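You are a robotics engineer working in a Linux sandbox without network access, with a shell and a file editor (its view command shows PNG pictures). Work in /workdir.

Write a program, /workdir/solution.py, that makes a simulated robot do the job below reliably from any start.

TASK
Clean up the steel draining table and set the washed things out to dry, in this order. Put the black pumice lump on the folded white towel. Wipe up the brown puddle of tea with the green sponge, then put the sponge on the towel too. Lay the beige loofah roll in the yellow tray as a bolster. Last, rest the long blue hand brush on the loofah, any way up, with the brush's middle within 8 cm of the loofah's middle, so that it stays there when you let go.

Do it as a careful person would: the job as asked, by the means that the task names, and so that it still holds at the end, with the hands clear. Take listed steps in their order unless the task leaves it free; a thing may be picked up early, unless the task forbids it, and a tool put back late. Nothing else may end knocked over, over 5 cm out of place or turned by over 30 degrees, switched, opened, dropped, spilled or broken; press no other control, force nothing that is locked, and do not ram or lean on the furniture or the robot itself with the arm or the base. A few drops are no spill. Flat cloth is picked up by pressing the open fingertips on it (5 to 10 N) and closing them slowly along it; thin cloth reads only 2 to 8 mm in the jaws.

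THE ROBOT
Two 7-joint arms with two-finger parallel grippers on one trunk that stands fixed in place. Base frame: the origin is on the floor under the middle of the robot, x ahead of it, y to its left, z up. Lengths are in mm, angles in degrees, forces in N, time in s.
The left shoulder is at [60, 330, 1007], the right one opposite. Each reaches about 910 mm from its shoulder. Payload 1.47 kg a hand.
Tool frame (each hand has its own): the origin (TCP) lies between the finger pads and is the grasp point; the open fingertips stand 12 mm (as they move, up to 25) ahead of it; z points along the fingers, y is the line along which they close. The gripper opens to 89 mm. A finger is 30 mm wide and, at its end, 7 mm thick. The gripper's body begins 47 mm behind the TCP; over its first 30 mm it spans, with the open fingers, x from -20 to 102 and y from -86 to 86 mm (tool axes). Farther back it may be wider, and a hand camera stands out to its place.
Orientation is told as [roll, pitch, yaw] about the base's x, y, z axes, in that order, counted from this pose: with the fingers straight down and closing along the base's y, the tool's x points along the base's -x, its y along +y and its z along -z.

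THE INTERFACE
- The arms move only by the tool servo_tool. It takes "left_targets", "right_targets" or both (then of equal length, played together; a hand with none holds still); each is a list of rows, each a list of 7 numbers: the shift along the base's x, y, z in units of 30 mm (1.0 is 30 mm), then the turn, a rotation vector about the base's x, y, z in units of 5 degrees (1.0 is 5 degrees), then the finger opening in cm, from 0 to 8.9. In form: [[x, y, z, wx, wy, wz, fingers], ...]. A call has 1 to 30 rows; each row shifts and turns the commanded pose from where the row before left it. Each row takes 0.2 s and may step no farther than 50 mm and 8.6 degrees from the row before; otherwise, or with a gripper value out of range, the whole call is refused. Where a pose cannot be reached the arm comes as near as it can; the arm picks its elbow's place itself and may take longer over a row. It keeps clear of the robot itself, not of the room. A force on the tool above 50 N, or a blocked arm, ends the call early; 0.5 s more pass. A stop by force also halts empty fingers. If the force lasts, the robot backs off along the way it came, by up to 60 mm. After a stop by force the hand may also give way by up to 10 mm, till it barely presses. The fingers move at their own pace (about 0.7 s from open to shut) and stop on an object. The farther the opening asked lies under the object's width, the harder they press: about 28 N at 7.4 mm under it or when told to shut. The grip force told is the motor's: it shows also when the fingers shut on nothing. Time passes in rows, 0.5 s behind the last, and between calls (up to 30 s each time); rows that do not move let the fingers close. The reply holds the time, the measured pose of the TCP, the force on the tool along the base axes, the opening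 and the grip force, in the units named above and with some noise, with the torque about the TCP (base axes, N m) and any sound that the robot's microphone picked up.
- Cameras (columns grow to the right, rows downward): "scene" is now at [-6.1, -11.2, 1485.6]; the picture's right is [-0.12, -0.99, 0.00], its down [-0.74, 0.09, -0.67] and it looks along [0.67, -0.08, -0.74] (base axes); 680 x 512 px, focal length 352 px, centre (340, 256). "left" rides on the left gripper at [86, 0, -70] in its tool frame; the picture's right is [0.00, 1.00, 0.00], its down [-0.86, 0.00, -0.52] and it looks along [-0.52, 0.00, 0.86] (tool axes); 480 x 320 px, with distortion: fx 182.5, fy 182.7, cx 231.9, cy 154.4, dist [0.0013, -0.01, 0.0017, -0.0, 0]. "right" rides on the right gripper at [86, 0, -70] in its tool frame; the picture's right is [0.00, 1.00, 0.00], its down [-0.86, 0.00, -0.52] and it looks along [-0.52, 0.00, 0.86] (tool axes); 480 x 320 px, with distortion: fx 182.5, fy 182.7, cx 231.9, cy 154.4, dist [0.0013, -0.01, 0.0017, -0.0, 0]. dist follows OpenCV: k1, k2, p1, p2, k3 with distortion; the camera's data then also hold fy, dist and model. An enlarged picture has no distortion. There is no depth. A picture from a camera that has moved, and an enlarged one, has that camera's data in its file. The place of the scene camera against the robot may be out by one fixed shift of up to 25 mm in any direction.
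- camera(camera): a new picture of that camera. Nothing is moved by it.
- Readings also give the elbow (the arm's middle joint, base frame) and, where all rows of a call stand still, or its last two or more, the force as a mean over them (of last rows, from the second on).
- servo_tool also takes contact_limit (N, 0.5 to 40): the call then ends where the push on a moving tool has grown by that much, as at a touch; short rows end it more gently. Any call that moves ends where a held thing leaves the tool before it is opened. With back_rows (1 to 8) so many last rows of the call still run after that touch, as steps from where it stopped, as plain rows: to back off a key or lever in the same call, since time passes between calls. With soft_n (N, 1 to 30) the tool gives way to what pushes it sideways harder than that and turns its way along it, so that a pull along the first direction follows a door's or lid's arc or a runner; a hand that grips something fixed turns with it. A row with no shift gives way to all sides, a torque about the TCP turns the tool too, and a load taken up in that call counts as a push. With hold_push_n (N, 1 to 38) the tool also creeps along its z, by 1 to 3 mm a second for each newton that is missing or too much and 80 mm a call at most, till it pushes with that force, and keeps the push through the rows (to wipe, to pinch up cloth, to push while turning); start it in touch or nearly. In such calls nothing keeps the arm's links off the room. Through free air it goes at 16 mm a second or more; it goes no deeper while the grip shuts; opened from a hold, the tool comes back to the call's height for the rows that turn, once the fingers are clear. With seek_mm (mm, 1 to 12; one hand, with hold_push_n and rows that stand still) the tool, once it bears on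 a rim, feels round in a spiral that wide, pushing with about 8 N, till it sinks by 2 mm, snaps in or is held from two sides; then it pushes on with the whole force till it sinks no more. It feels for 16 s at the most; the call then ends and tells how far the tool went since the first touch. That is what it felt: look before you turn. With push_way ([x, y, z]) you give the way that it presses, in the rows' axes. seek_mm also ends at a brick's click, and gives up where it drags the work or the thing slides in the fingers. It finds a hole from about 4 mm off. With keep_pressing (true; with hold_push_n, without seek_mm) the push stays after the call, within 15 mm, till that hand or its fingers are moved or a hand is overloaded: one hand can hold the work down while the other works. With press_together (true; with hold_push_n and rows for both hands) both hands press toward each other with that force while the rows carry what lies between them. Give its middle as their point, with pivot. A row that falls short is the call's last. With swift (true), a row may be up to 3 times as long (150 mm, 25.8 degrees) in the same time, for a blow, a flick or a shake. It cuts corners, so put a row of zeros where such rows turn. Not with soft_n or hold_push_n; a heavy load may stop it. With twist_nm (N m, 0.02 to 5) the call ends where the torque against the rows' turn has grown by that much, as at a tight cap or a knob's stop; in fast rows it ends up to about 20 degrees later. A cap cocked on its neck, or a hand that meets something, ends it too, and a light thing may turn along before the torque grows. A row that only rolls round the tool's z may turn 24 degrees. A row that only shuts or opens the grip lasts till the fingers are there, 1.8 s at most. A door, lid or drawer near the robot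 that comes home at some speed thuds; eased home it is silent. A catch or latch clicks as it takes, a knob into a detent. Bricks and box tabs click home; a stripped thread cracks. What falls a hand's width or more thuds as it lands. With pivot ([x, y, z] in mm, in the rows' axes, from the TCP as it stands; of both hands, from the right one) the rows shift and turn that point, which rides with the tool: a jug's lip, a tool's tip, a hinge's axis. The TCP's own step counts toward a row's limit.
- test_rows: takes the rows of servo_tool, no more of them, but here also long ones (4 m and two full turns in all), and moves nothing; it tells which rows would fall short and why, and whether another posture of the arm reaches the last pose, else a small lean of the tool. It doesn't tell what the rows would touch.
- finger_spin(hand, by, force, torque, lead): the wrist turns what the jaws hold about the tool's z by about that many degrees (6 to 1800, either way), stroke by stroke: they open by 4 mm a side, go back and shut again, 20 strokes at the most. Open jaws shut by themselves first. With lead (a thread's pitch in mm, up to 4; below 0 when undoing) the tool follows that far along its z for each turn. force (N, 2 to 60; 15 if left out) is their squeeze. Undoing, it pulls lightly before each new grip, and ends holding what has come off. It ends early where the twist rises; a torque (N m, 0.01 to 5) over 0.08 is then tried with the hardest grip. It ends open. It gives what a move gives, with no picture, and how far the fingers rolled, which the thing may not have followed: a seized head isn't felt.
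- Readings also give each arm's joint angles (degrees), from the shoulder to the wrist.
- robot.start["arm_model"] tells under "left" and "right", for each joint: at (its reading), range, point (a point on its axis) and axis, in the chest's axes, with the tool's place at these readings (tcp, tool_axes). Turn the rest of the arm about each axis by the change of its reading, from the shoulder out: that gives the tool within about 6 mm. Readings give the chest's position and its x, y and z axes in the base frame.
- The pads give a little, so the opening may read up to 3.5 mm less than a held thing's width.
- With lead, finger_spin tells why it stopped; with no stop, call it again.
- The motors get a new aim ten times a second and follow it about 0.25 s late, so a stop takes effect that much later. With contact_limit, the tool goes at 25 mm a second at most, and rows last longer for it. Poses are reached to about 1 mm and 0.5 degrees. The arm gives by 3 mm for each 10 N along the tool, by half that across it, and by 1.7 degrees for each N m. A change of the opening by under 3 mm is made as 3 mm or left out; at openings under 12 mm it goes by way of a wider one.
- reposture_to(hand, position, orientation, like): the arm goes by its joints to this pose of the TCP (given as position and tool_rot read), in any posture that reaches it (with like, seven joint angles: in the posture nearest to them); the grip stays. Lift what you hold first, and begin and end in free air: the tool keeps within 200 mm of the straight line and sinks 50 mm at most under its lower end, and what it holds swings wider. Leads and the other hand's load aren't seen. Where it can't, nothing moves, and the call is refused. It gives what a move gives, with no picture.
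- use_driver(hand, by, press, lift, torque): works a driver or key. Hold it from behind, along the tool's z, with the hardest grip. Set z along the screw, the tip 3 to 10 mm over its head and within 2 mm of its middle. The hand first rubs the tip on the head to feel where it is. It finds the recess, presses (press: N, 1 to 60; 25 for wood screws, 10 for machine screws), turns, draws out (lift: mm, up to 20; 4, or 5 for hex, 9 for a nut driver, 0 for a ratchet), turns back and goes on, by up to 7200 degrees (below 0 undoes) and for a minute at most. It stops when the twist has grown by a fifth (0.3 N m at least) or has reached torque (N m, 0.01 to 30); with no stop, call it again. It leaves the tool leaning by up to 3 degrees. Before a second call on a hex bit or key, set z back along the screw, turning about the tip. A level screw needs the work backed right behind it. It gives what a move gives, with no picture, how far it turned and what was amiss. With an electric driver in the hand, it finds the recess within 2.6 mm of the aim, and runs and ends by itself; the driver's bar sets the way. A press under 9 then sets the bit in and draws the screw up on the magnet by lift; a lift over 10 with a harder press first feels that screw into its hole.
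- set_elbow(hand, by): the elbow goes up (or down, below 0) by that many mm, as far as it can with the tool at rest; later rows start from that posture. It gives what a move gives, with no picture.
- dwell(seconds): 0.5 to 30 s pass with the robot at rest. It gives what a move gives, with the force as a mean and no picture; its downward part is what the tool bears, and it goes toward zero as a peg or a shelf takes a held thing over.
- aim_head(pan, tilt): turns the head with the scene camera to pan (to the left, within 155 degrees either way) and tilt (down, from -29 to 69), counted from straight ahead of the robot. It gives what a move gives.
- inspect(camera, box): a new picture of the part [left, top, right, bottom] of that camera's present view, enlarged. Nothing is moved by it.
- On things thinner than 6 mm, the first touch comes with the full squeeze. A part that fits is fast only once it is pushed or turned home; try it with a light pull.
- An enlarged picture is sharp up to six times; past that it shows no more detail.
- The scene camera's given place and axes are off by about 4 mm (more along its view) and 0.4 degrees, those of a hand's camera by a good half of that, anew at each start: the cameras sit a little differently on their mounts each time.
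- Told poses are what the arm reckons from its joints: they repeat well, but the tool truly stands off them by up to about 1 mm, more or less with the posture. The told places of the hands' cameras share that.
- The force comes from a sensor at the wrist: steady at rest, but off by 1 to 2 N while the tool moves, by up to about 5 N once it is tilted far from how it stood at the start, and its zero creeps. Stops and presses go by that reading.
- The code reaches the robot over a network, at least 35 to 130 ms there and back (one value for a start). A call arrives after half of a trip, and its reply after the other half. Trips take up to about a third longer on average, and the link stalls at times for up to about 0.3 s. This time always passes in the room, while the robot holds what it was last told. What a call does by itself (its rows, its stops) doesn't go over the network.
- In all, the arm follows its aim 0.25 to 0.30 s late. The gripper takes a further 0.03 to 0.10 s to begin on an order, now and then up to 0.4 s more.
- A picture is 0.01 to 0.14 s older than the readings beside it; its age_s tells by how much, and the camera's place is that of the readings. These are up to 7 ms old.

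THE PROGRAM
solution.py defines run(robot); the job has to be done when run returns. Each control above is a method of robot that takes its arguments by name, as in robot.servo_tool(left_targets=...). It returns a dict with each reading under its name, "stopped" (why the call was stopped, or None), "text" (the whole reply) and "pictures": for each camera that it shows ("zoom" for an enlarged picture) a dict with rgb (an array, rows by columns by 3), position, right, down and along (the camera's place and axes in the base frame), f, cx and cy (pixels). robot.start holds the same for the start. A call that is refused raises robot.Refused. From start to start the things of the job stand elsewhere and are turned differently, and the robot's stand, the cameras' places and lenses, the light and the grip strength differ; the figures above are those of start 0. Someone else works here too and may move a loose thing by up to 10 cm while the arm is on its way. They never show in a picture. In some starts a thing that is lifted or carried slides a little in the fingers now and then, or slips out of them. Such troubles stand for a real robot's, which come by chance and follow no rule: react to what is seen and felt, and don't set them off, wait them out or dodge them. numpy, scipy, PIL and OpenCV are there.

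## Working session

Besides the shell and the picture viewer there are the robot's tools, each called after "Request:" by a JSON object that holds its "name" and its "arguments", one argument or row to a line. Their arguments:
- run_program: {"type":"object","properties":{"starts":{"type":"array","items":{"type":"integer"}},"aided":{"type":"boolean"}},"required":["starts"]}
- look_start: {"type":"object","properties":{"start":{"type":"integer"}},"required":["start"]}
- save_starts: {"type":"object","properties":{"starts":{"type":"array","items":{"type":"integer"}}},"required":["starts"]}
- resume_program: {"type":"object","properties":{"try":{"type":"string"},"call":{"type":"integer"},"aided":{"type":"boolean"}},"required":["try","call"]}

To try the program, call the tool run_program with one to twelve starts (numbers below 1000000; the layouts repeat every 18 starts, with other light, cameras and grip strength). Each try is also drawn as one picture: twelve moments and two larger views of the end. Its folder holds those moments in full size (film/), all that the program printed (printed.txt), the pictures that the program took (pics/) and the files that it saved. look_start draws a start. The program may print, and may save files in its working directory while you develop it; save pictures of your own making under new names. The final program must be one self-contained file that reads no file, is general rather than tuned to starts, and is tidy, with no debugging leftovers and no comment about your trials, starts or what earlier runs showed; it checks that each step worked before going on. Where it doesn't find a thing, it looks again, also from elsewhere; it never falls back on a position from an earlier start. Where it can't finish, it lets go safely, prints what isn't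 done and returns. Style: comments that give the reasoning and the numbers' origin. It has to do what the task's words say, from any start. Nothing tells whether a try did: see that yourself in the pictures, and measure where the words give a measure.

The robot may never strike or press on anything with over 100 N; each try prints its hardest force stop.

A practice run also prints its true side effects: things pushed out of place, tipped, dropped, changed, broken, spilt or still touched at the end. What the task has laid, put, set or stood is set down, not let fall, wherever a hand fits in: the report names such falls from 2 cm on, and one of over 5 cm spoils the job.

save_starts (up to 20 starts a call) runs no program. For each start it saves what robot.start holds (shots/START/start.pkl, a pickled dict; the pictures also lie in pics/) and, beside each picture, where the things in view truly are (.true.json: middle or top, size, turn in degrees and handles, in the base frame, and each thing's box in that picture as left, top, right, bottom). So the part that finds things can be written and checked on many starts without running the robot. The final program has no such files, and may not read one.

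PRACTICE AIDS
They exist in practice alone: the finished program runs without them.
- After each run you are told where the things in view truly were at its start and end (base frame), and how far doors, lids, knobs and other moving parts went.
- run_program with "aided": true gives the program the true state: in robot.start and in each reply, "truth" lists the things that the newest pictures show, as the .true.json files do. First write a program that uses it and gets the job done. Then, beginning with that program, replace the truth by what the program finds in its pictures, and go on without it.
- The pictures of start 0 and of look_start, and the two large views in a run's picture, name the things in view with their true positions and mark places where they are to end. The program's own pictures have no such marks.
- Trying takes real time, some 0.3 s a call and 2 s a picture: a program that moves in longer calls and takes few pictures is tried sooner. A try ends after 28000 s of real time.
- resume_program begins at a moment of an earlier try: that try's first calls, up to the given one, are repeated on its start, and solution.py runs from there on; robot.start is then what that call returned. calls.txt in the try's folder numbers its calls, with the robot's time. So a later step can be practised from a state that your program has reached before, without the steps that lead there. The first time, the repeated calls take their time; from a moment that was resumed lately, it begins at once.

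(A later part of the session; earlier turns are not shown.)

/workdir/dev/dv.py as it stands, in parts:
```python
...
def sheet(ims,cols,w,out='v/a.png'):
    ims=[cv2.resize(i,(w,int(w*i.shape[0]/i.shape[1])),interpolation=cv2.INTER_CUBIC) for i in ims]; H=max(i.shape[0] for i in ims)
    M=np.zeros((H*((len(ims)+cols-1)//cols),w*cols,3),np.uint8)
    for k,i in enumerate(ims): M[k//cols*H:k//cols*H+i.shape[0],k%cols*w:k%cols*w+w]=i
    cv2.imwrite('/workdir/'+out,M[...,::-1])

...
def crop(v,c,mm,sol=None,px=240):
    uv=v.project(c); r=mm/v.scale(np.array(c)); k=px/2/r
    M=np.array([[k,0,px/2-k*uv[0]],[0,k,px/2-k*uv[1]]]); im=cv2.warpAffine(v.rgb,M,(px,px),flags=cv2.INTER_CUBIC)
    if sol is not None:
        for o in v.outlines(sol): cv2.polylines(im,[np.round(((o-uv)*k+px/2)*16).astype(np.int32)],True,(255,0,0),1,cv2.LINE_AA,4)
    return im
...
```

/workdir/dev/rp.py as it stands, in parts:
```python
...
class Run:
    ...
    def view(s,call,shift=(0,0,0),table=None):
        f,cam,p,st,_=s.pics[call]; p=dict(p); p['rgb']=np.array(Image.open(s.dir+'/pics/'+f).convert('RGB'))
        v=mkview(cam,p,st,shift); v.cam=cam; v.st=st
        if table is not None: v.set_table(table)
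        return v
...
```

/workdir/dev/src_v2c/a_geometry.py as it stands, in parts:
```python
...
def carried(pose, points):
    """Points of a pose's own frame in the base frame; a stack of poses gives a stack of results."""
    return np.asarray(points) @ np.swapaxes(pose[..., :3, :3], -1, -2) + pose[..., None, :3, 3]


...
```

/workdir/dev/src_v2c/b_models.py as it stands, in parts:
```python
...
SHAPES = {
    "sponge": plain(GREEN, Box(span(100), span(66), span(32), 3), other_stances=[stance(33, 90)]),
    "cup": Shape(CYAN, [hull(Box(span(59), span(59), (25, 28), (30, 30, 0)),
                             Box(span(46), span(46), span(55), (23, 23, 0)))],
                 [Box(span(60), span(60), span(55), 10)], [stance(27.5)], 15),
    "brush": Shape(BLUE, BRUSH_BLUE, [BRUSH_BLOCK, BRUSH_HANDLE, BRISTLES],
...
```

```bash
cd /workdir; for n in 122 124; do echo == $n; sed -n '/INJECTED/,$p' runs/055_start$n/trace.txt | cut -c1-210 | sed -E 's/ (spo|cup|soa|dis|tow|pum)[?]?(\([^)]*\))?//g' | head -42; done; cat > dev/t44.py <<'E'
exec(open('/workdir/dev/rp.py').read())
ims=[]
for n in ('055_start107','055_start120','055_start123','055_start122'):
    r=Run(n); ex=[L for L in r.exams if L['exam']=='brush']; L=ex[-1] if ex else r.looks[-1]
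    for c in (L['calls'] if ex else sorted(r.pics)[-3:]):
        v=r.view(c,L['shift'],L['table']); A=L['after']; T=r.pics[c][4]
        ims.append(crop(v,A['brush'][:3,3],190,[carried(A['brush'],p) for p in SHAPES['brush'].painted]+[carried(A['loofah'],SHAPES['loofah'].painted[0])],330))
sheet(ims,6,250)
E
python3 dev/t44.py
```

```text
== 122
[140 275.1] ** INJECTED brush 8 mm off the ridge
[142 275.1]   see 2 bru(3,50,41|5)->[638, 107, 914] tra? loo->[737, 81, 895]
[142 275.1]   EXAMINE brush
[147 283.3]   see 3 bru tra loo
[150 291.6]   see 2 bru tra? loo
[151 295.4]   fingers left 89 -> 88.8, 0.1 N (636,80,1026)
[154 301.9]   fingers left 53 -> 61.3, 21.0 N (640,60,928)
[162 318.2]   see 1 bru#(-0,1,4|-0) tra? loo?
[165 326.4]   fingers right 26 -> 36.4, 26.0 N (610,38,1028)
[166 327.7]   fingers left 89 -> 88.5, 0.1 N (586,48,1038)
[176 348.0]   see 2 bru#(-0,1,1|-0) tra? loo?
[179 355.4]   touch gap 1.4
[180 358.3]   fingers right 76 -> 75.6, 0.0 N (512,-27,893)
[183 361.0]   see 2 bru->[513, -100, 890] tra? loo?
[188 371.6]   see 1 bru tra loo
[188 371.6]   EXAMINE loofah
[195 381.9]   see 3 bru tra loo
[195 381.9] route loofah 7.9 L[x2 w61 lean32 st522 tw-73 b68] tray L[x2 w61 lean12 st606 tw-63 b97] (704,80,894)
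[198 389.2]   see 2 bru tra loo
[199 392.7]   fingers left 74 -> 73.6, 0.0 N (680,104,990)
[202 399.3]   fingers left 52 -> 61.3, 23.9 N (733,82,905)
[203 401.6] route loofah 2.2 L[x2 w61 lean32 st526 tw-73 b68] tray L[x2 w61 lean12 st604 tw-62 b97] (703,79,894)
[207 405.0]   see 2 bru tra loo#(-1,1,-1|3)
[210 413.7]   touch gap 0.4
[211 415.8]   fingers left 81 -> 80.9, 0.0 N (703,82,908)
[214 418.5]   see 2 bru tra loo->[699, 79, 895]
[214 418.5] route brush 1.4 L[x53 w36 lean25 st471 tw-59 b89] loofah L[x53 w36 lean27 st580 tw-66 b95] (707,51,954)
[217 425.1]   see 2 bru tra? loo
[218 429.4]   fingers left 70 -> 70.0, 0.0 N (518,-5,984)
[221 436.1]   fingers left 26 -> 36.1, 27.4 N (516,-43,895)
[222 438.4] route brush 0.8 L[x53 w36 lean25 st466 tw-57 b89] loofah L[x53 w36 lean27 st580 tw-66 b95] (707,51,954)
[222 438.4]   ridge along -1.1 lateral -4.2 yaw -0.4
[226 443.6]   see 2 bru#(0,4,0|-0) tra loo
[229 451.1]   touch gap 0.1
[230 454.0]   fingers left 76 -> 75.9, 0.1 N (700,104,956)
[233 456.7]   see 2 bru(-11,10,15|5)->[732, 58, 930] tra loo(19,6,-0|-0)->[681, 72, 895]
[233 456.7]   EXAMINE brush
[239 466.7]   see 3 bru(-10,7,15|2) tra loo(19,6,-0|-0)
[243 477.0]   see 1 bru(-10,7,15|2) tra loo(19,6,-0|-0)
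[243 477.0] ** All done.
[243 477.0] ** cpu 82 s, sim 477 s, 243 calls
== 124
[150 275.3] ** INJECTED brush 8 mm off the ridge
[152 275.3]   see 2 bru(-10,0,10|-0)->[743, 0, 930] tra loo->[718, 47, 895]
[152 275.3]   EXAMINE brush
[167 299.2]   see 3 bru(-10,0,10|-0) tra? loo(-2,8,-0|-1)
[172 310.0]   see 1 bru(-10,0,10|-0) tra? loo(-2,8,-0|-1)
[177 318.0]   see 2 bru(-9,0,10|1) tra? loo
[184 332.2]   see 2 bru(-9,0,10|1) tra loo
[188 340.2]   see 2 bru(-9,0,10|1) tra? loo
[189 344.7]   fingers right 45 -> 45.2, 0.0 N (640,-5,1039)
[192 350.8]   fingers right 26 -> 36.1, 25.1 N (663,-3,943)
[196 359.8]   slid 11.8 mm 4.3 deg
[196 359.8]   see 2 bru#(-0,-10,4|0) tra->[511, 39, 880] loo(-12,3,-0|-10)->[472, 53, 895]
[199 368.2]   see 2 bru#(-11,0,23|-0) tra-- loo(-2,8,-4|-4)->[739, -15, 895]
[202 372.8] ** Trying again: the brush met something on its way down.
[204 372.8]   see 2 bru#(-11,-1,23|-1) tra-- loo(-2,9,-4|-4)->[744, -16, 895]
[207 378.8]   see 2 bru#(-9,-5,22|1) tra-- loo(5,6,-4|0)->[690, 200, 895]
[210 383.1] ** Trying again: the brush met something on its way down.
[212 383.1]   see 2 bru#(-9,-4,23|0) tra-- loo(5,6,-4|0)
[215 388.0]   slid 13.7 mm 14.4 deg
[215 388.0]   see 2 bru#(-3,-1,4|0) tra loo(-2,5,-4|-6)->[664, 137, 895]
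[218 394.4]   see 2 bru#(-4,-0,24|-0) tra-- loo(-9,8,-4|3)->[777, -15, 895]
[220 399.1]   touch gap 17.3
[221 403.3]   fingers right 76 -> 76.0, 0.0 N (627,-105,918)
[224 406.0]   see 2 bru(17,1,-34|0)->[707, -104, 924] tra-- loo(-9,8,-4|3)
[229 415.7]   see 1 bru(17,1,-34|0) tra(-34,-1,0|2) loo(-9,8,-4|3)
[229 415.7] route loofah 11.7 R[x-18 w61 lean42 st581 tw-26 b58] table R[x-18 w61 lean42 st431 tw33 b62] (551,55,890)
[235 426.1]   see 2 bru(25,-3,6|-7) tra loo
[239 434.5]   see 2 bru(-0,3,6|-1) tra? loo(-1,6,-4|3)
[243 442.8]   see 1 bru(-22,1,6|-1) tra loo(-1,6,-4|3)
[248 452.3]   see 2 bru(0,2,6|-2) tra? loo(-1,6,-4|3)
[252 460.9]   see 1 bru(-22,1,6|-2) tra loo(-1,6,-4|3)
[257 470.3]   see 2 bru(0,2,6|-2) tra? loo(-1,6,-4|3)
[261 479.1]   see 1 bru(-24,2,6|-2) tra loo(-1,6,-4|3)
[261 479.1]   EXAMINE loofah
[267 489.5]   see 3 bru(-3,0,7|-1) tra loo(-1,7,-4|1)
[267 489.5] route loofah 12.8 R[x6 w61 lean32 st596 tw-26 b70] table R[x6 w61 lean32 st438 tw29 b73] (551,55,890)
[267 489.5]   EXAMINE loofah
[272 500.5]   see 3 bru(-2,0,7|-1) tra loo(3,6,-4|1)
[275 508.6]   see 2 bru(-6,0,7|-1) tra? loo(-9,7,-4|1)
[276 512.2]   fingers right 70 -> 69.9, 0.1 N (591,-113,1001)
[279 518.5]   fingers right 26 -> 36.1, 27.1 N (648,-105,922)
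[280 520.7] route brush 3.9 R[x53 w36 lean38 st426 tw-26 b66] loofah R[x53 w36 lean27 st606 tw-24 b79] (808,-7,950)
```

View /workdir/v/a.png

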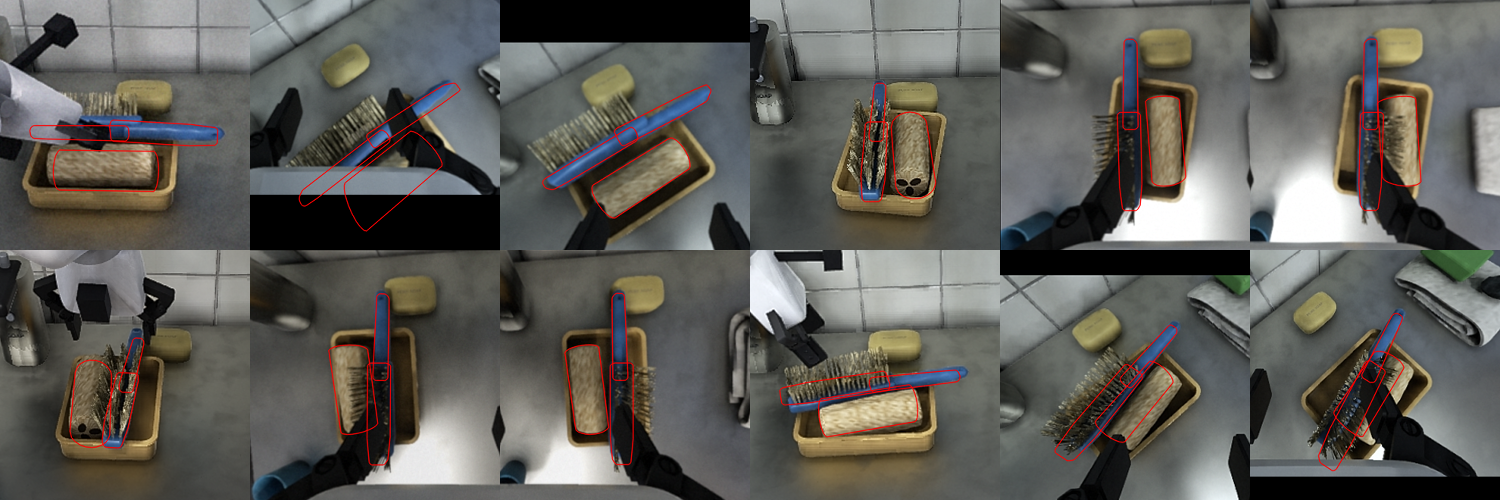

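```bash
cd /workdir; ls; wc -l src/*.py; cat build.sh; cat src/h_job.py
```

```text
build.sh
dev
mont.py
pics
runs
shots
solution.py
src
start0
util.py
v
  102 src/a_geometry.py
  136 src/b_models.py
  296 src/c_vision.py
  166 src/d_world.py
  480 src/e_plan.py
   31 src/f_goals.py
  125 src/g_body.py
  534 src/h_job.py
 1870 total
#!/bin/sh
cd /workdir
if [ "$1" = final ]; then cat src/*.py > solution.py; else cat src/*.py dev/z_dev.py > solution.py; fi
python3 -m py_compile solution.py && wc -l solution.py; rm -rf __pycache__


# ---------------------------------------------------------------------------------------------------
# The job
# ---------------------------------------------------------------------------------------------------

class Failure(Exception):
    """The job cannot be finished."""


def resting_pose(hand, table_yaw):
    """Beside the table's front corner, where the arm hides nothing from the head."""
    side = 1 if hand == "left" else -1
    return frame(SHOULDER[hand], table_yaw) @ looking((280, side * 120, 90), side * 20)


class Worker:
    """Looks at things, carries them about and keeps track of what is where."""

    def __init__(self, robot):
        self.body = Body(robot)
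        self.world = self.overview = None
        self.held = self.hold = None     # the name of the thing in hand, and how it is held
        self.laid = {}                   # what each thing was set down on, unless it fell
        self.ridge = None                # the loofah's exact pose, until anything touches it
        self.refused = []                # hands and poses that did not work

    # ----- Looking -----

    def survey(self):
        """Find the table and what is on it, and correct the head's camera by those of the hands."""
        body = self.body
        pan, tilt = body.state["head pan, tilt"]
        body.swing({hand: body.line(hand, resting_pose(hand, 0)) for hand in HANDS})
        for turn in (0, -35, 35, -70, 70):
            if turn:
                body.state = body.robot.aim_head(pan=pan + turn, tilt=tilt)
            self.overview = body.view("scene")
            table, score = find_table(self.overview)
            if score > 0.9:      # four plain edges score 1.2 or more, four hidden ones 0.7
                break
        else:
            raise Failure("the table was not found")
        if abs(bearing(table[:3, 0])) > 10:
            body.swing({hand: body.line(hand, resting_pose(hand, bearing(table[:3, 0]))) for hand in HANDS})
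            self.overview = body.view("scene")
            table, _ = find_table(self.overview)

        self.world = World(table)
        head = self.view("scene")
        self.world.update([head])
        self.travel({"left": self.viewpoint("left", 170), "right": self.viewpoint("right", -190)})
        views = [self.view(hand) for hand in HANDS]
        pairs = []
        for view, name in product(views, ("sponge", "cup", "tray", "loofah", "brush")):
            if name in self.world.poses:
                seen = Fitter(name, [view], self.world.poses).refine(self.world.poses[name], step=16)
                if seen.fit > 0.6 and seen.seen > 0.7:
                    pairs.append((self.world.poses[name][:3, 3], seen.pose[:3, 3]))
        if len(pairs) >= 3:
            middle = head.project(table[None, :3, 3])
            body.head_shift = camera_shift(head.position, pairs)
            head.position += body.head_shift
            self.world = World(frame(head.unproject(middle, TOP)[0], bearing(table[:3, 0])))
        for view in (head, *views):
            view.set_table(self.world.table)
        self.world.update([head, *views])

    def viewpoint(self, hand, y, x=-50):
        """A pose from which a hand's camera sees a third of the table, 300 mm from the shelf's front."""
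        return into_reach(hand, self.world.table @ looking((x, y, 240), 0, 15), 320, 620)

    def view(self, camera, around=None):
        """The head's picture is enlarged to the table and what stands on it, or to some points."""
        box = None
        if camera == "scene":
            if around is None:
                around = carried(self.world.table, np.r_[ROOM[0].skin * (1.1, 1.15, 0), [(200, 0, 190)]])
            pixels = self.overview.project(around)
            box = np.clip([pixels.min(0), pixels.max(0)], 0, self.overview.size).astype(int).ravel().tolist()
        view = self.body.view(camera, box)
        view.set_table(self.world.table)
        return view

    def look(self, *hands):
        """Bring the world up to date. A hand that leans far over sees the blue walls, not the table."""
        views = [self.view("scene")] + [self.view(hand) for hand in hands if lean(self.body.tool(hand)) < 60]
        if self.held:
            self.track_held(views)
            for view in views:
                view.hide(covering(self.held, self.world.poses[self.held]))
        self.world.update(views, self.held)
        return views

    def track_held(self, views):
        """A thing can slide between the pads only in their plane: two shifts and a turn. Only the brush
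        needs watching; the others are set down by touch, with room to spare all round."""
        tool, grip = self.body.tool(self.hold.hand), self.hold.grip
        pose = tool @ inverse(grip.tool)
        if self.held == "brush":
            # At the TCP: x runs along the brush, y from pad to pad and z out of the hand.
            roll = bearing(np.cross(grip.tool[:3, 2], (1, 0, 0))[1:])
            pads = pose @ frame(grip.tool[:3, 3], roll=roll)

            def slid(x, z, pitch):
                return pads @ frame((x, 0, z), pitch=pitch) @ inverse(pads) @ pose

            fitter = Fitter(self.held, views, {})
            area = partial(fitter.area, weights=fitter.weights(pose))
            turned = max((slid(0, z, pitch) for z, pitch in product((0, 10), range(-36, 37, 6))), key=area)
            seen = max((fitter.refine(seed, ("x", "z", "pitch"), price=12, roll=roll) for seed in (pose, turned)),
                       key=lambda sighting: area(sighting.pose))
            # This far above the table the head's camera may be 10 mm out, and twice that along a thing that
            # points away from it. A slide has to explain a sixth more of the brush than such an error does.
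            doubt = 12 if len(views) > 1 else 22
            unslid = max(area(slid(*error))
                         for error in product(np.linspace(-doubt, doubt, 7), range(-10, 11, 2), (-2, 0, 2)))
            if seen.fit > 0.5 and seen.seen > 0.5 and area(seen.pose) > unslid + 800:
                slide = inverse(pads) @ seen.pose @ inverse(pose) @ pads
                x, z = slide[0, 3], max(slide[2, 3], -grip.slid)       # nothing slides up into the hand
                pose, grip = slid(x * (abs(x) > doubt), z, bearing(slide[0, ::2])), grip._replace(slid=grip.slid + z)
        self.world.assume(self.held, pose)
        self.hold = Hold(self.hold.hand, grip._replace(tool=inverse(pose) @ tool))

    def look_round(self):
        """Look from one place after another, for as long as the caller goes on. What is in hand stays
        over the table meanwhile, and the other hand out of its way."""
        movers = [self.hold.hand] if self.held else HANDS
        self.rest(*([other(self.hold.hand)] if self.held else HANDS))
        yield self.look()
        for hand, y, x in (("left", 60, -80), ("right", -200, -50), ("left", 270, -50), ("right", -20, 20)):
            if hand in movers:
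                self.rest(other(hand))
                self.travel({hand: self.viewpoint(hand, y, x)})
                yield self.look(hand)

    def find(self, *names):
        """Make sure of where some things are. One that stays hidden is taken to be where it last was."""
        missing = set(names) - set(self.world.poses if self.held else self.world.fresh)
        for _ in self.look_round() if missing else ():
            missing -= self.world.fresh
            if not missing:
                break
        for name in names:
            if name not in self.world.poses:
                raise Failure(f"the {name} cannot be found")

    def examine(self, name):
        """Look at a thing from close by, with empty hands. Two views from opposite sides tell its height
        and tilt, and cancel the pull of its shadow on the outline."""
        hand, tools = self.planner(None).vantage(self.world.poses[name])
        if not tools:
            raise Mishap(f"the {name} cannot be looked at closely")
        self.rest(other(hand))
        views = [self.view("scene")]
        for tool in tools:
            self.travel({hand: tool})
            views.append(self.view(hand))
        self.world.update(views)

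    # ----- Moving -----

    def planner(self, name):
        return Planner(self.world, name, self.refused)

    def refuse(self, hand, tool, problem):
        self.refused.append((hand, tool))
        raise Mishap(problem)

    def check(self, stopped=None):
        """After any move: whether the thing is still in hand, and whether the move came to its end."""
        if self.held and not self.body.gripping(self.hold.hand):
            name, (hand, grip) = self.held, self.hold
            self.held = self.hold = None
            self.world.lose(name)
            # It may have knocked the others: the brush reaches 190 mm from the hand, the tray 125 from the roll.
            self.world.exact.clear()
            if self.ridge is not None and np.linalg.norm((self.ridge - self.body.tool(hand))[:2, 3]) < 330:
                self.ridge = None
            self.body.fingers(hand, min(grip.width + 10, OPEN))
            self.draw_back(hand)
            raise Mishap(f"the {name} slipped out of the {hand} hand")
        if stopped:
            raise Mishap(stopped)

    def travel(self, goals):
        """Take hands to poses in free air, round whatever is in the way."""
        body, paths = self.body, {}
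        for hand, goal in goals.items():
            load = np.zeros((0, 4))
            solids = [(body.tool(other(hand)), box) for box in hand_boxes(body.width(other(hand)))]
            if self.held and hand == self.hold.hand:
                load = placed(inverse(self.hold.grip.tool), thing_balls(self.held))
            elif self.held:
                pose = body.tool(self.hold.hand) @ inverse(self.hold.grip.tool)
                solids += [(pose, box) for box in SHAPES[self.held].solid]
            paths[hand] = self.planner(self.held).path(hand, body.tool(hand), goal, body.twist(hand),
                                                       max(body.opening[hand], body.width(hand)), load, solids)
            if paths[hand] is None:
                self.refuse(hand, goal, f"the {hand} hand has no clear path")
        self.check(body.swing(paths))

    def approach(self, hand, goal, purpose):
        """Take one hand exactly to a pose in free air; purpose is the pose that it is to go on to."""
        body = self.body
        if body.folded_over(hand):       # that costs 150 mm of reach
            clear = shifted(self.viewpoint(hand, SHOULDER[hand][1] / 3, -200), 60 * UP)
            self.travel({hand: clear})
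            self.check(body.unfold(hand, clear))
        try:
            self.travel({hand: goal})
        except Mishap:
            self.refused.append((hand, purpose))
            raise
        if 2 < apart(body.tool(hand), goal)[0] < 25:     # a load may have kept the hand from it
            self.check(body.slide(hand, goal))
        if not nearly(body.tool(hand), goal, 8, 4):
            self.refuse(hand, purpose, f"the {hand} arm fell short")

    def rest(self, *hands):
        goals = {hand: resting_pose(hand, bearing(self.world.table[:3, 0])) for hand in hands}
        goals = {hand: goal for hand, goal in goals.items() if apart(self.body.tool(hand), goal)[0] > 40}
        if goals:
            self.travel(goals)

    def draw_back(self, hand):
        self.body.slide(hand, into_reach(hand, backed(self.body.tool(hand), STAND_OFF), 260, 645), step=15)

    def close_on(self, hold, tool, play=8.0):
        """Bring open fingers round a thing, feeling for anything in their way, and shut them. They may stay
        wider than the thing by the play."""
        body, (hand, grip) = self.body, hold
        stopped = body.slide(hand, backed(tool, 55)) or body.slide(hand, tool, step=6, contact_limit=6)
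        if apart(body.tool(hand), tool)[0] > 6:
            problem = stopped or f"the {hand} arm fell short"
        else:
            opening, before = body.opening[hand], body.tool(hand)
            body.fingers(hand, grip.squeeze)
            # Pads that bear on a slope, or on the wrong part, push the hand away or stay too far apart.
            if body.gripping(hand) and body.width(hand) < grip.width + play and nearly(body.tool(hand), before, 6, 4):
                return
            problem = f"the {hand} hand got no proper hold"
            body.fingers(hand, opening)
        self.draw_back(hand)
        self.refuse(hand, tool, problem)

    def take(self, name, hold):
        """Pick a thing up, unless it turns out to have moved: that calls for a new plan."""
        body, (hand, grip), planned = self.body, hold, self.world.poses[name]
        self.rest(other(hand))
        body.opening[hand] = OPEN
        self.approach(hand, into_reach(hand, backed(planned @ grip.tool, STAND_OFF + 10)), planned @ grip.tool)
        self.look(hand)
        if name not in self.world.fresh:
            self.refuse(hand, planned @ grip.tool, f"the {name} is not to be seen where it was")
        pose = self.world.poses[name]
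        cost, opening = self.planner(name).taking(hold)
        if cost == NEVER or not nearly(pose, planned, 20, 25):
            return
        body.fingers(hand, opening)
        self.laid.pop(name, None)
        # The loofah and the brush read true to 0.6 mm; the tray's wall, if caught with them, adds 2.5.
        self.close_on(hold, pose @ grip.tool, 1.5 if name in ("loofah", "brush") else 8)
        self.held, self.hold = name, hold
        self.check(body.slide(hand, into_reach(hand, shifted(body.tool(hand), 50 * UP), 260, 645), step=12))

    def hand_over(self, meeting, taker):
        """Pass the thing to the other hand, unless it turns out to have slid too far for the grip chosen."""
        body, giver = self.body, self.hold.hand
        self.rest(taker.hand)
        self.approach(giver, meeting @ self.hold.grip.tool, meeting @ self.hold.grip.tool)
        body.opening[taker.hand] = min(taker.grip.width + 33, OPEN)
        self.approach(taker.hand, backed(meeting @ taker.grip.tool, STAND_OFF), meeting @ taker.grip.tool)
        self.look()
        pose = self.world.poses[self.held]
        if sharing(self.hold.grip, taker.grip) == NEVER or not nearly(pose, meeting, 30, 20):
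            return
        self.close_on(taker, pose @ taker.grip.tool)
        body.fingers(giver, min(self.hold.grip.width + 33, OPEN))
        self.hold = taker
        self.draw_back(giver)
        self.check()
        self.rest(giver)

    def touch_down(self, tool):
        """Lower what is in hand until something bears it. The wrist's reading wavers by up to 2 N in motion.
        A thing that has slid down in the fingers touches early; the tray's rim would be 36 mm early."""
        body, hand = self.body, self.hold.hand
        stopped = body.slide(hand, shifted(tool, 14 * UP), step=5, contact_limit=4) \
            or body.slide(hand, shifted(tool, -16 * UP), step=2, contact_limit=2.5)
        self.check()
        if not stopped or body.tool(hand)[2, 3] - tool[2, 3] > 25:
            self.check(body.slide(hand, into_reach(hand, shifted(tool, HOVER * UP))))
            self.refuse(hand, tool, f"the {self.held} met {'something' if stopped else 'nothing'} on its way down")

    def let_go(self):
        hand, grip = self.hold
        self.body.fingers(hand, release_opening(grip), step=5)
        self.held = self.hold = None
        self.draw_back(hand)

    def put(self, goal):
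        """Set the thing down at a goal, unless what it is to lie on turns out to have moved."""
        body, world, name, hand = self.body, self.world, self.held, self.hold.hand
        bearer = world.poses.get(goal.bearer, world.table)
        tool = goal.pose @ self.hold.grip.tool
        self.rest(other(hand))
        self.approach(hand, into_reach(hand, shifted(tool, HOVER * UP)), tool)
        self.look(hand)
        if not nearly(world.poses.get(goal.bearer, world.table), bearer, 10, 7) \
                or self.planner(name).leaving(self.hold, goal) == NEVER:
            return
        tool = goal.pose @ self.hold.grip.tool
        self.check(body.slide(hand, shifted(tool, 42 * UP)))
        if goal.bearer == "loofah":
            self.ridge = None
        self.touch_down(tool)
        self.laid[name] = goal.bearer
        pose = shifted(goal.pose, (body.tool(hand) - tool)[:3, 3] * (1, 1, 0))
        world.assume(name, pose)
        self.let_go()
        self.look(hand)
        self.find(name)
        if name == "loofah":       # the pads have centred it across its axis; along that, the cameras know better
            self.ridge = pose @ frame(local(pose, world.poses[name][:3, 3]) * (1, 0, 0))

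    def follow(self, name, route):
        """Take the next step of a route."""
        if route.cost == NEVER:
            self.refused.clear()
            if not self.held:
                self.examine(name)
            raise Mishap(f"no way was found to move the {name}")
        if not self.held:
            self.take(name, route.hold)
        elif route.meeting is not None:
            self.hand_over(route.meeting, route.taker)
        else:
            self.put(route.goal)

    def advance(self, name, goals, via=None):
        self.follow(name, self.planner(name).route(goals, self.hold, via))

    def set_aside(self, name):
        """Take the next step towards laying a thing on a clear part of the table."""
        planner = self.planner(name)
        self.follow(name, planner.one_leg(planner.staging(), self.hold))


Step = namedtuple("Step", "words thing work done")


class Job(Worker):
    """The steps in their order, each with the test of whether it is done."""

    def __init__(self, robot):
        super().__init__(robot)
        self.wipes = 0
        self.steps = [
            Step("put the pumice on the towel", "pumice", self.pumice_to_towel,
                 partial(self.lies_on, "pumice", "towel")),
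            Step("wipe up the tea", "sponge", self.wipe, self.dry),
            Step("put the sponge on the towel", "sponge", self.sponge_to_towel,
                 partial(self.lies_on, "sponge", "towel")),
            Step("lay the loofah in the tray", "loofah", self.loofah_to_tray,
                 partial(self.lies_on, "loofah", "tray")),
            Step("rest the brush on the loofah", "brush", self.brush_to_loofah, self.brush_rests)]

    def lies_on(self, name, bearer, margin=20):
        """It was set down there, and its middle is still well within the bearer's outline."""
        return self.laid.get(name) == bearer and name in self.world.poses \
            and self.world.over(bearer, self.world.poses[name][:3, 3], margin)

    def dry(self):
        return self.wipes > 0 and not len(self.world.wet)

    def brush_rests(self, height=47):
        """On the roll, its middle is over the ridge and 59 mm above the roll's; on the tray's rim, 35."""
        if not self.lies_on("brush", "loofah", -10):
            return False
        loofah = self.world.poses["loofah"]
        offset = local(frame(loofah[:3, 3], bearing(loofah[:3, 0])), self.world.poses["brush"][:3, 3])
        return abs(offset[1]) < 25 and offset[2] > height and np.linalg.norm(offset) < 78

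    def pumice_to_towel(self):
        self.find("pumice", "towel")
        self.advance("pumice", on_towel(self.world, "pumice"))

    def sponge_to_towel(self, via=None):
        self.find("sponge", "towel")
        self.advance("sponge", on_towel(self.world, "sponge"), via)

    def loofah_to_tray(self):
        """A loofah that has slipped into the tray or shifted there is laid afresh. If no finger fits in
        beside it, it stays, and a close look has to do for its place."""
        self.find("loofah", "tray")
        route = self.planner("loofah").route(in_tray(self.world), self.hold)
        middle = self.world.poses["loofah"][:3, 3]
        if route.cost > 12 and not self.held and self.world.over("tray", middle, 20) and middle[2] < LEVEL["rim"]:
            self.examine("loofah")
            self.laid["loofah"], self.ridge = "tray", self.world.poses.get("loofah")
        else:
            self.follow("loofah", route)

    def ridge_known(self):
        """Whether the loofah still lies as it was laid. Half hidden in the tray, it may seem 17 mm away."""
        loofah = self.world.poses.get("loofah")
        return self.ridge is not None and loofah is not None and apart(self.ridge, loofah)[0] < 23 \
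            and turn_between("loofah", self.ridge, loofah) < 12

    def brush_to_loofah(self):
        """The brush stays on the roll only within 5 mm of its ridge. The hand that laid the roll knew its
        place to 2 mm; a camera may be 6 mm out even from close by, as the shaded side melts into the tray."""
        self.find("brush", "tray")
        if not self.held and self.world.over("tray", self.world.poses["brush"][:3, 3], -15):
            return self.set_aside("brush")
        self.find("loofah")
        if self.ridge_known():
            self.advance("brush", on_loofah(self.ridge))
            if self.laid.get("brush") == "loofah" and not self.brush_rests(56):      # the least doubt
                self.examine("brush")
        elif self.held:
            self.set_aside("brush")
        else:
            self.laid.pop("brush", None)
            self.examine("loofah")
            if not self.ridge_known():
                del self.laid["loofah"]

    def find_tea(self):
        """The puddle is the plainest patch that is broad: it is some 65 mm across at its narrowest, and
        streaks and mirror images are under 30."""
        for views in self.look_round():
            for patch in (patch for view in views for patch in self.world.tea(view)[0]):
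                if min(cv2.minAreaRect(patch[:, :2].astype(np.float32))[1]) > 30:
                    self.world.wet = patch
                    return
        raise Failure("the tea cannot be found")

    def wipe(self):
        """Fetch the sponge, or wipe with it once over all that is wet and look at the result."""
        body, world = self.body, self.world
        if not self.held:
            self.find("sponge")
            return self.sponge_to_towel([frame(world.wet.mean(0), yaw) @ world.stance_of("sponge")
                                         for yaw in range(0, 360, 30)])
        hand, grip = self.hold
        self.rest(other(hand))
        self.look(hand)
        for lane in self.planner("sponge").strokes(self.hold, world.wet):
            tools = [pose @ grip.tool for pose in lane]
            self.approach(hand, shifted(tools[0], 35 * UP), tools[0])
            self.touch_down(tools[0])
            # 6 N flattens the sponge on the steel and still leaves the fingertips off it.
            self.check(body.follow({hand: tools + tools[-2::-1]}, hold_push_n=6, push_way=[0, 0, -1]))
            self.check(body.slide(hand, shifted(body.tool(hand), 40 * UP), step=15))
        self.wipes += 1
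        aside = 200 * np.sign(SHOULDER[hand][1]) * world.table[:3, 1] + 90 * UP
        self.travel({hand: into_reach(hand, shifted(body.tool(hand), aside))})
        self.look()
        world.recheck_tea(self.view("scene", world.wet.mean(0) + 110 * DIRECTIONS * (1, 1, 0)))

    def undone(self):
        return [step for step in self.steps if not step.done()]

    def due(self):
        """What five rounds of wiping have not removed will not come off, and need not hold up the rest."""
        return [step for step in self.undone() if step.work != self.wipe or self.wipes < 5]

    def next_move(self):
        """Do the next part of the first step that is due. Returns whether none is left."""
        if not self.wipes and not len(self.world.wet):
            self.find_tea()
        elif not self.due():
            self.rest(*HANDS)
            self.look()
            self.find("pumice", "sponge", "brush")
            self.rest(*HANDS)
            return not self.due()
        elif self.held in (None, self.due()[0].thing):
            self.due()[0].work()
        else:
            self.set_aside(self.held)
        return False

    def free_hand(self):
        if self.held:
            self.set_aside(self.held)
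        return not self.held

    def wind_up(self):
        """Leave the table safe: nothing in hand, and the hands clear of it. Where no clear place can be
        reached, the thing is lowered on to whatever is under it; it is never dropped."""
        setbacks = Failure, Mishap, self.body.robot.Refused
        with suppress(*setbacks):
            self.persist(self.free_hand, 6)
        with suppress(*setbacks):
            if self.held:
                tool = self.body.tool(self.hold.hand)
                if self.body.slide(self.hold.hand, shifted(tool, (TOP - tool[2, 3]) * UP), step=5, contact_limit=3):
                    self.let_go()
            if not self.held:
                self.rest(*HANDS)

    def persist(self, move, tries):
        """Make moves until one reports the end, with a fresh look after every mishap. An arm that keeps
        running into something is not sent there again."""
        mishaps = []
        for _ in range(tries):
            try:
                if move():
                    return True
            except (Mishap, self.body.robot.Refused) as mishap:
                mishaps.append(str(mishap))
                if mishaps.count(str(mishap)) > (2 if "blocked" in str(mishap) else 10):
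                    raise Failure(f"again and again {mishap}") from None
                print(f"Trying again: {mishap}.")
                self.look(*[hand for hand in HANDS if self.world.on_table(self.body.tool(hand)[:3, 3], -50)])
        return False


def run(robot):
    job = Job(robot)
    try:
        job.survey()
        if job.persist(job.next_move, 70) and not job.undone():      # some 14 moves, if nothing goes wrong
            print("All done.")
            return
        print("Giving up after too many tries.")
    except (Failure, Mishap, robot.Refused) as failure:
        print(f"Giving up: {failure}.")
    if job.world:
        job.wind_up()
    print(f"Not done: {'; '.join(step.words for step in job.undone()) or 'the last check'}.")
```

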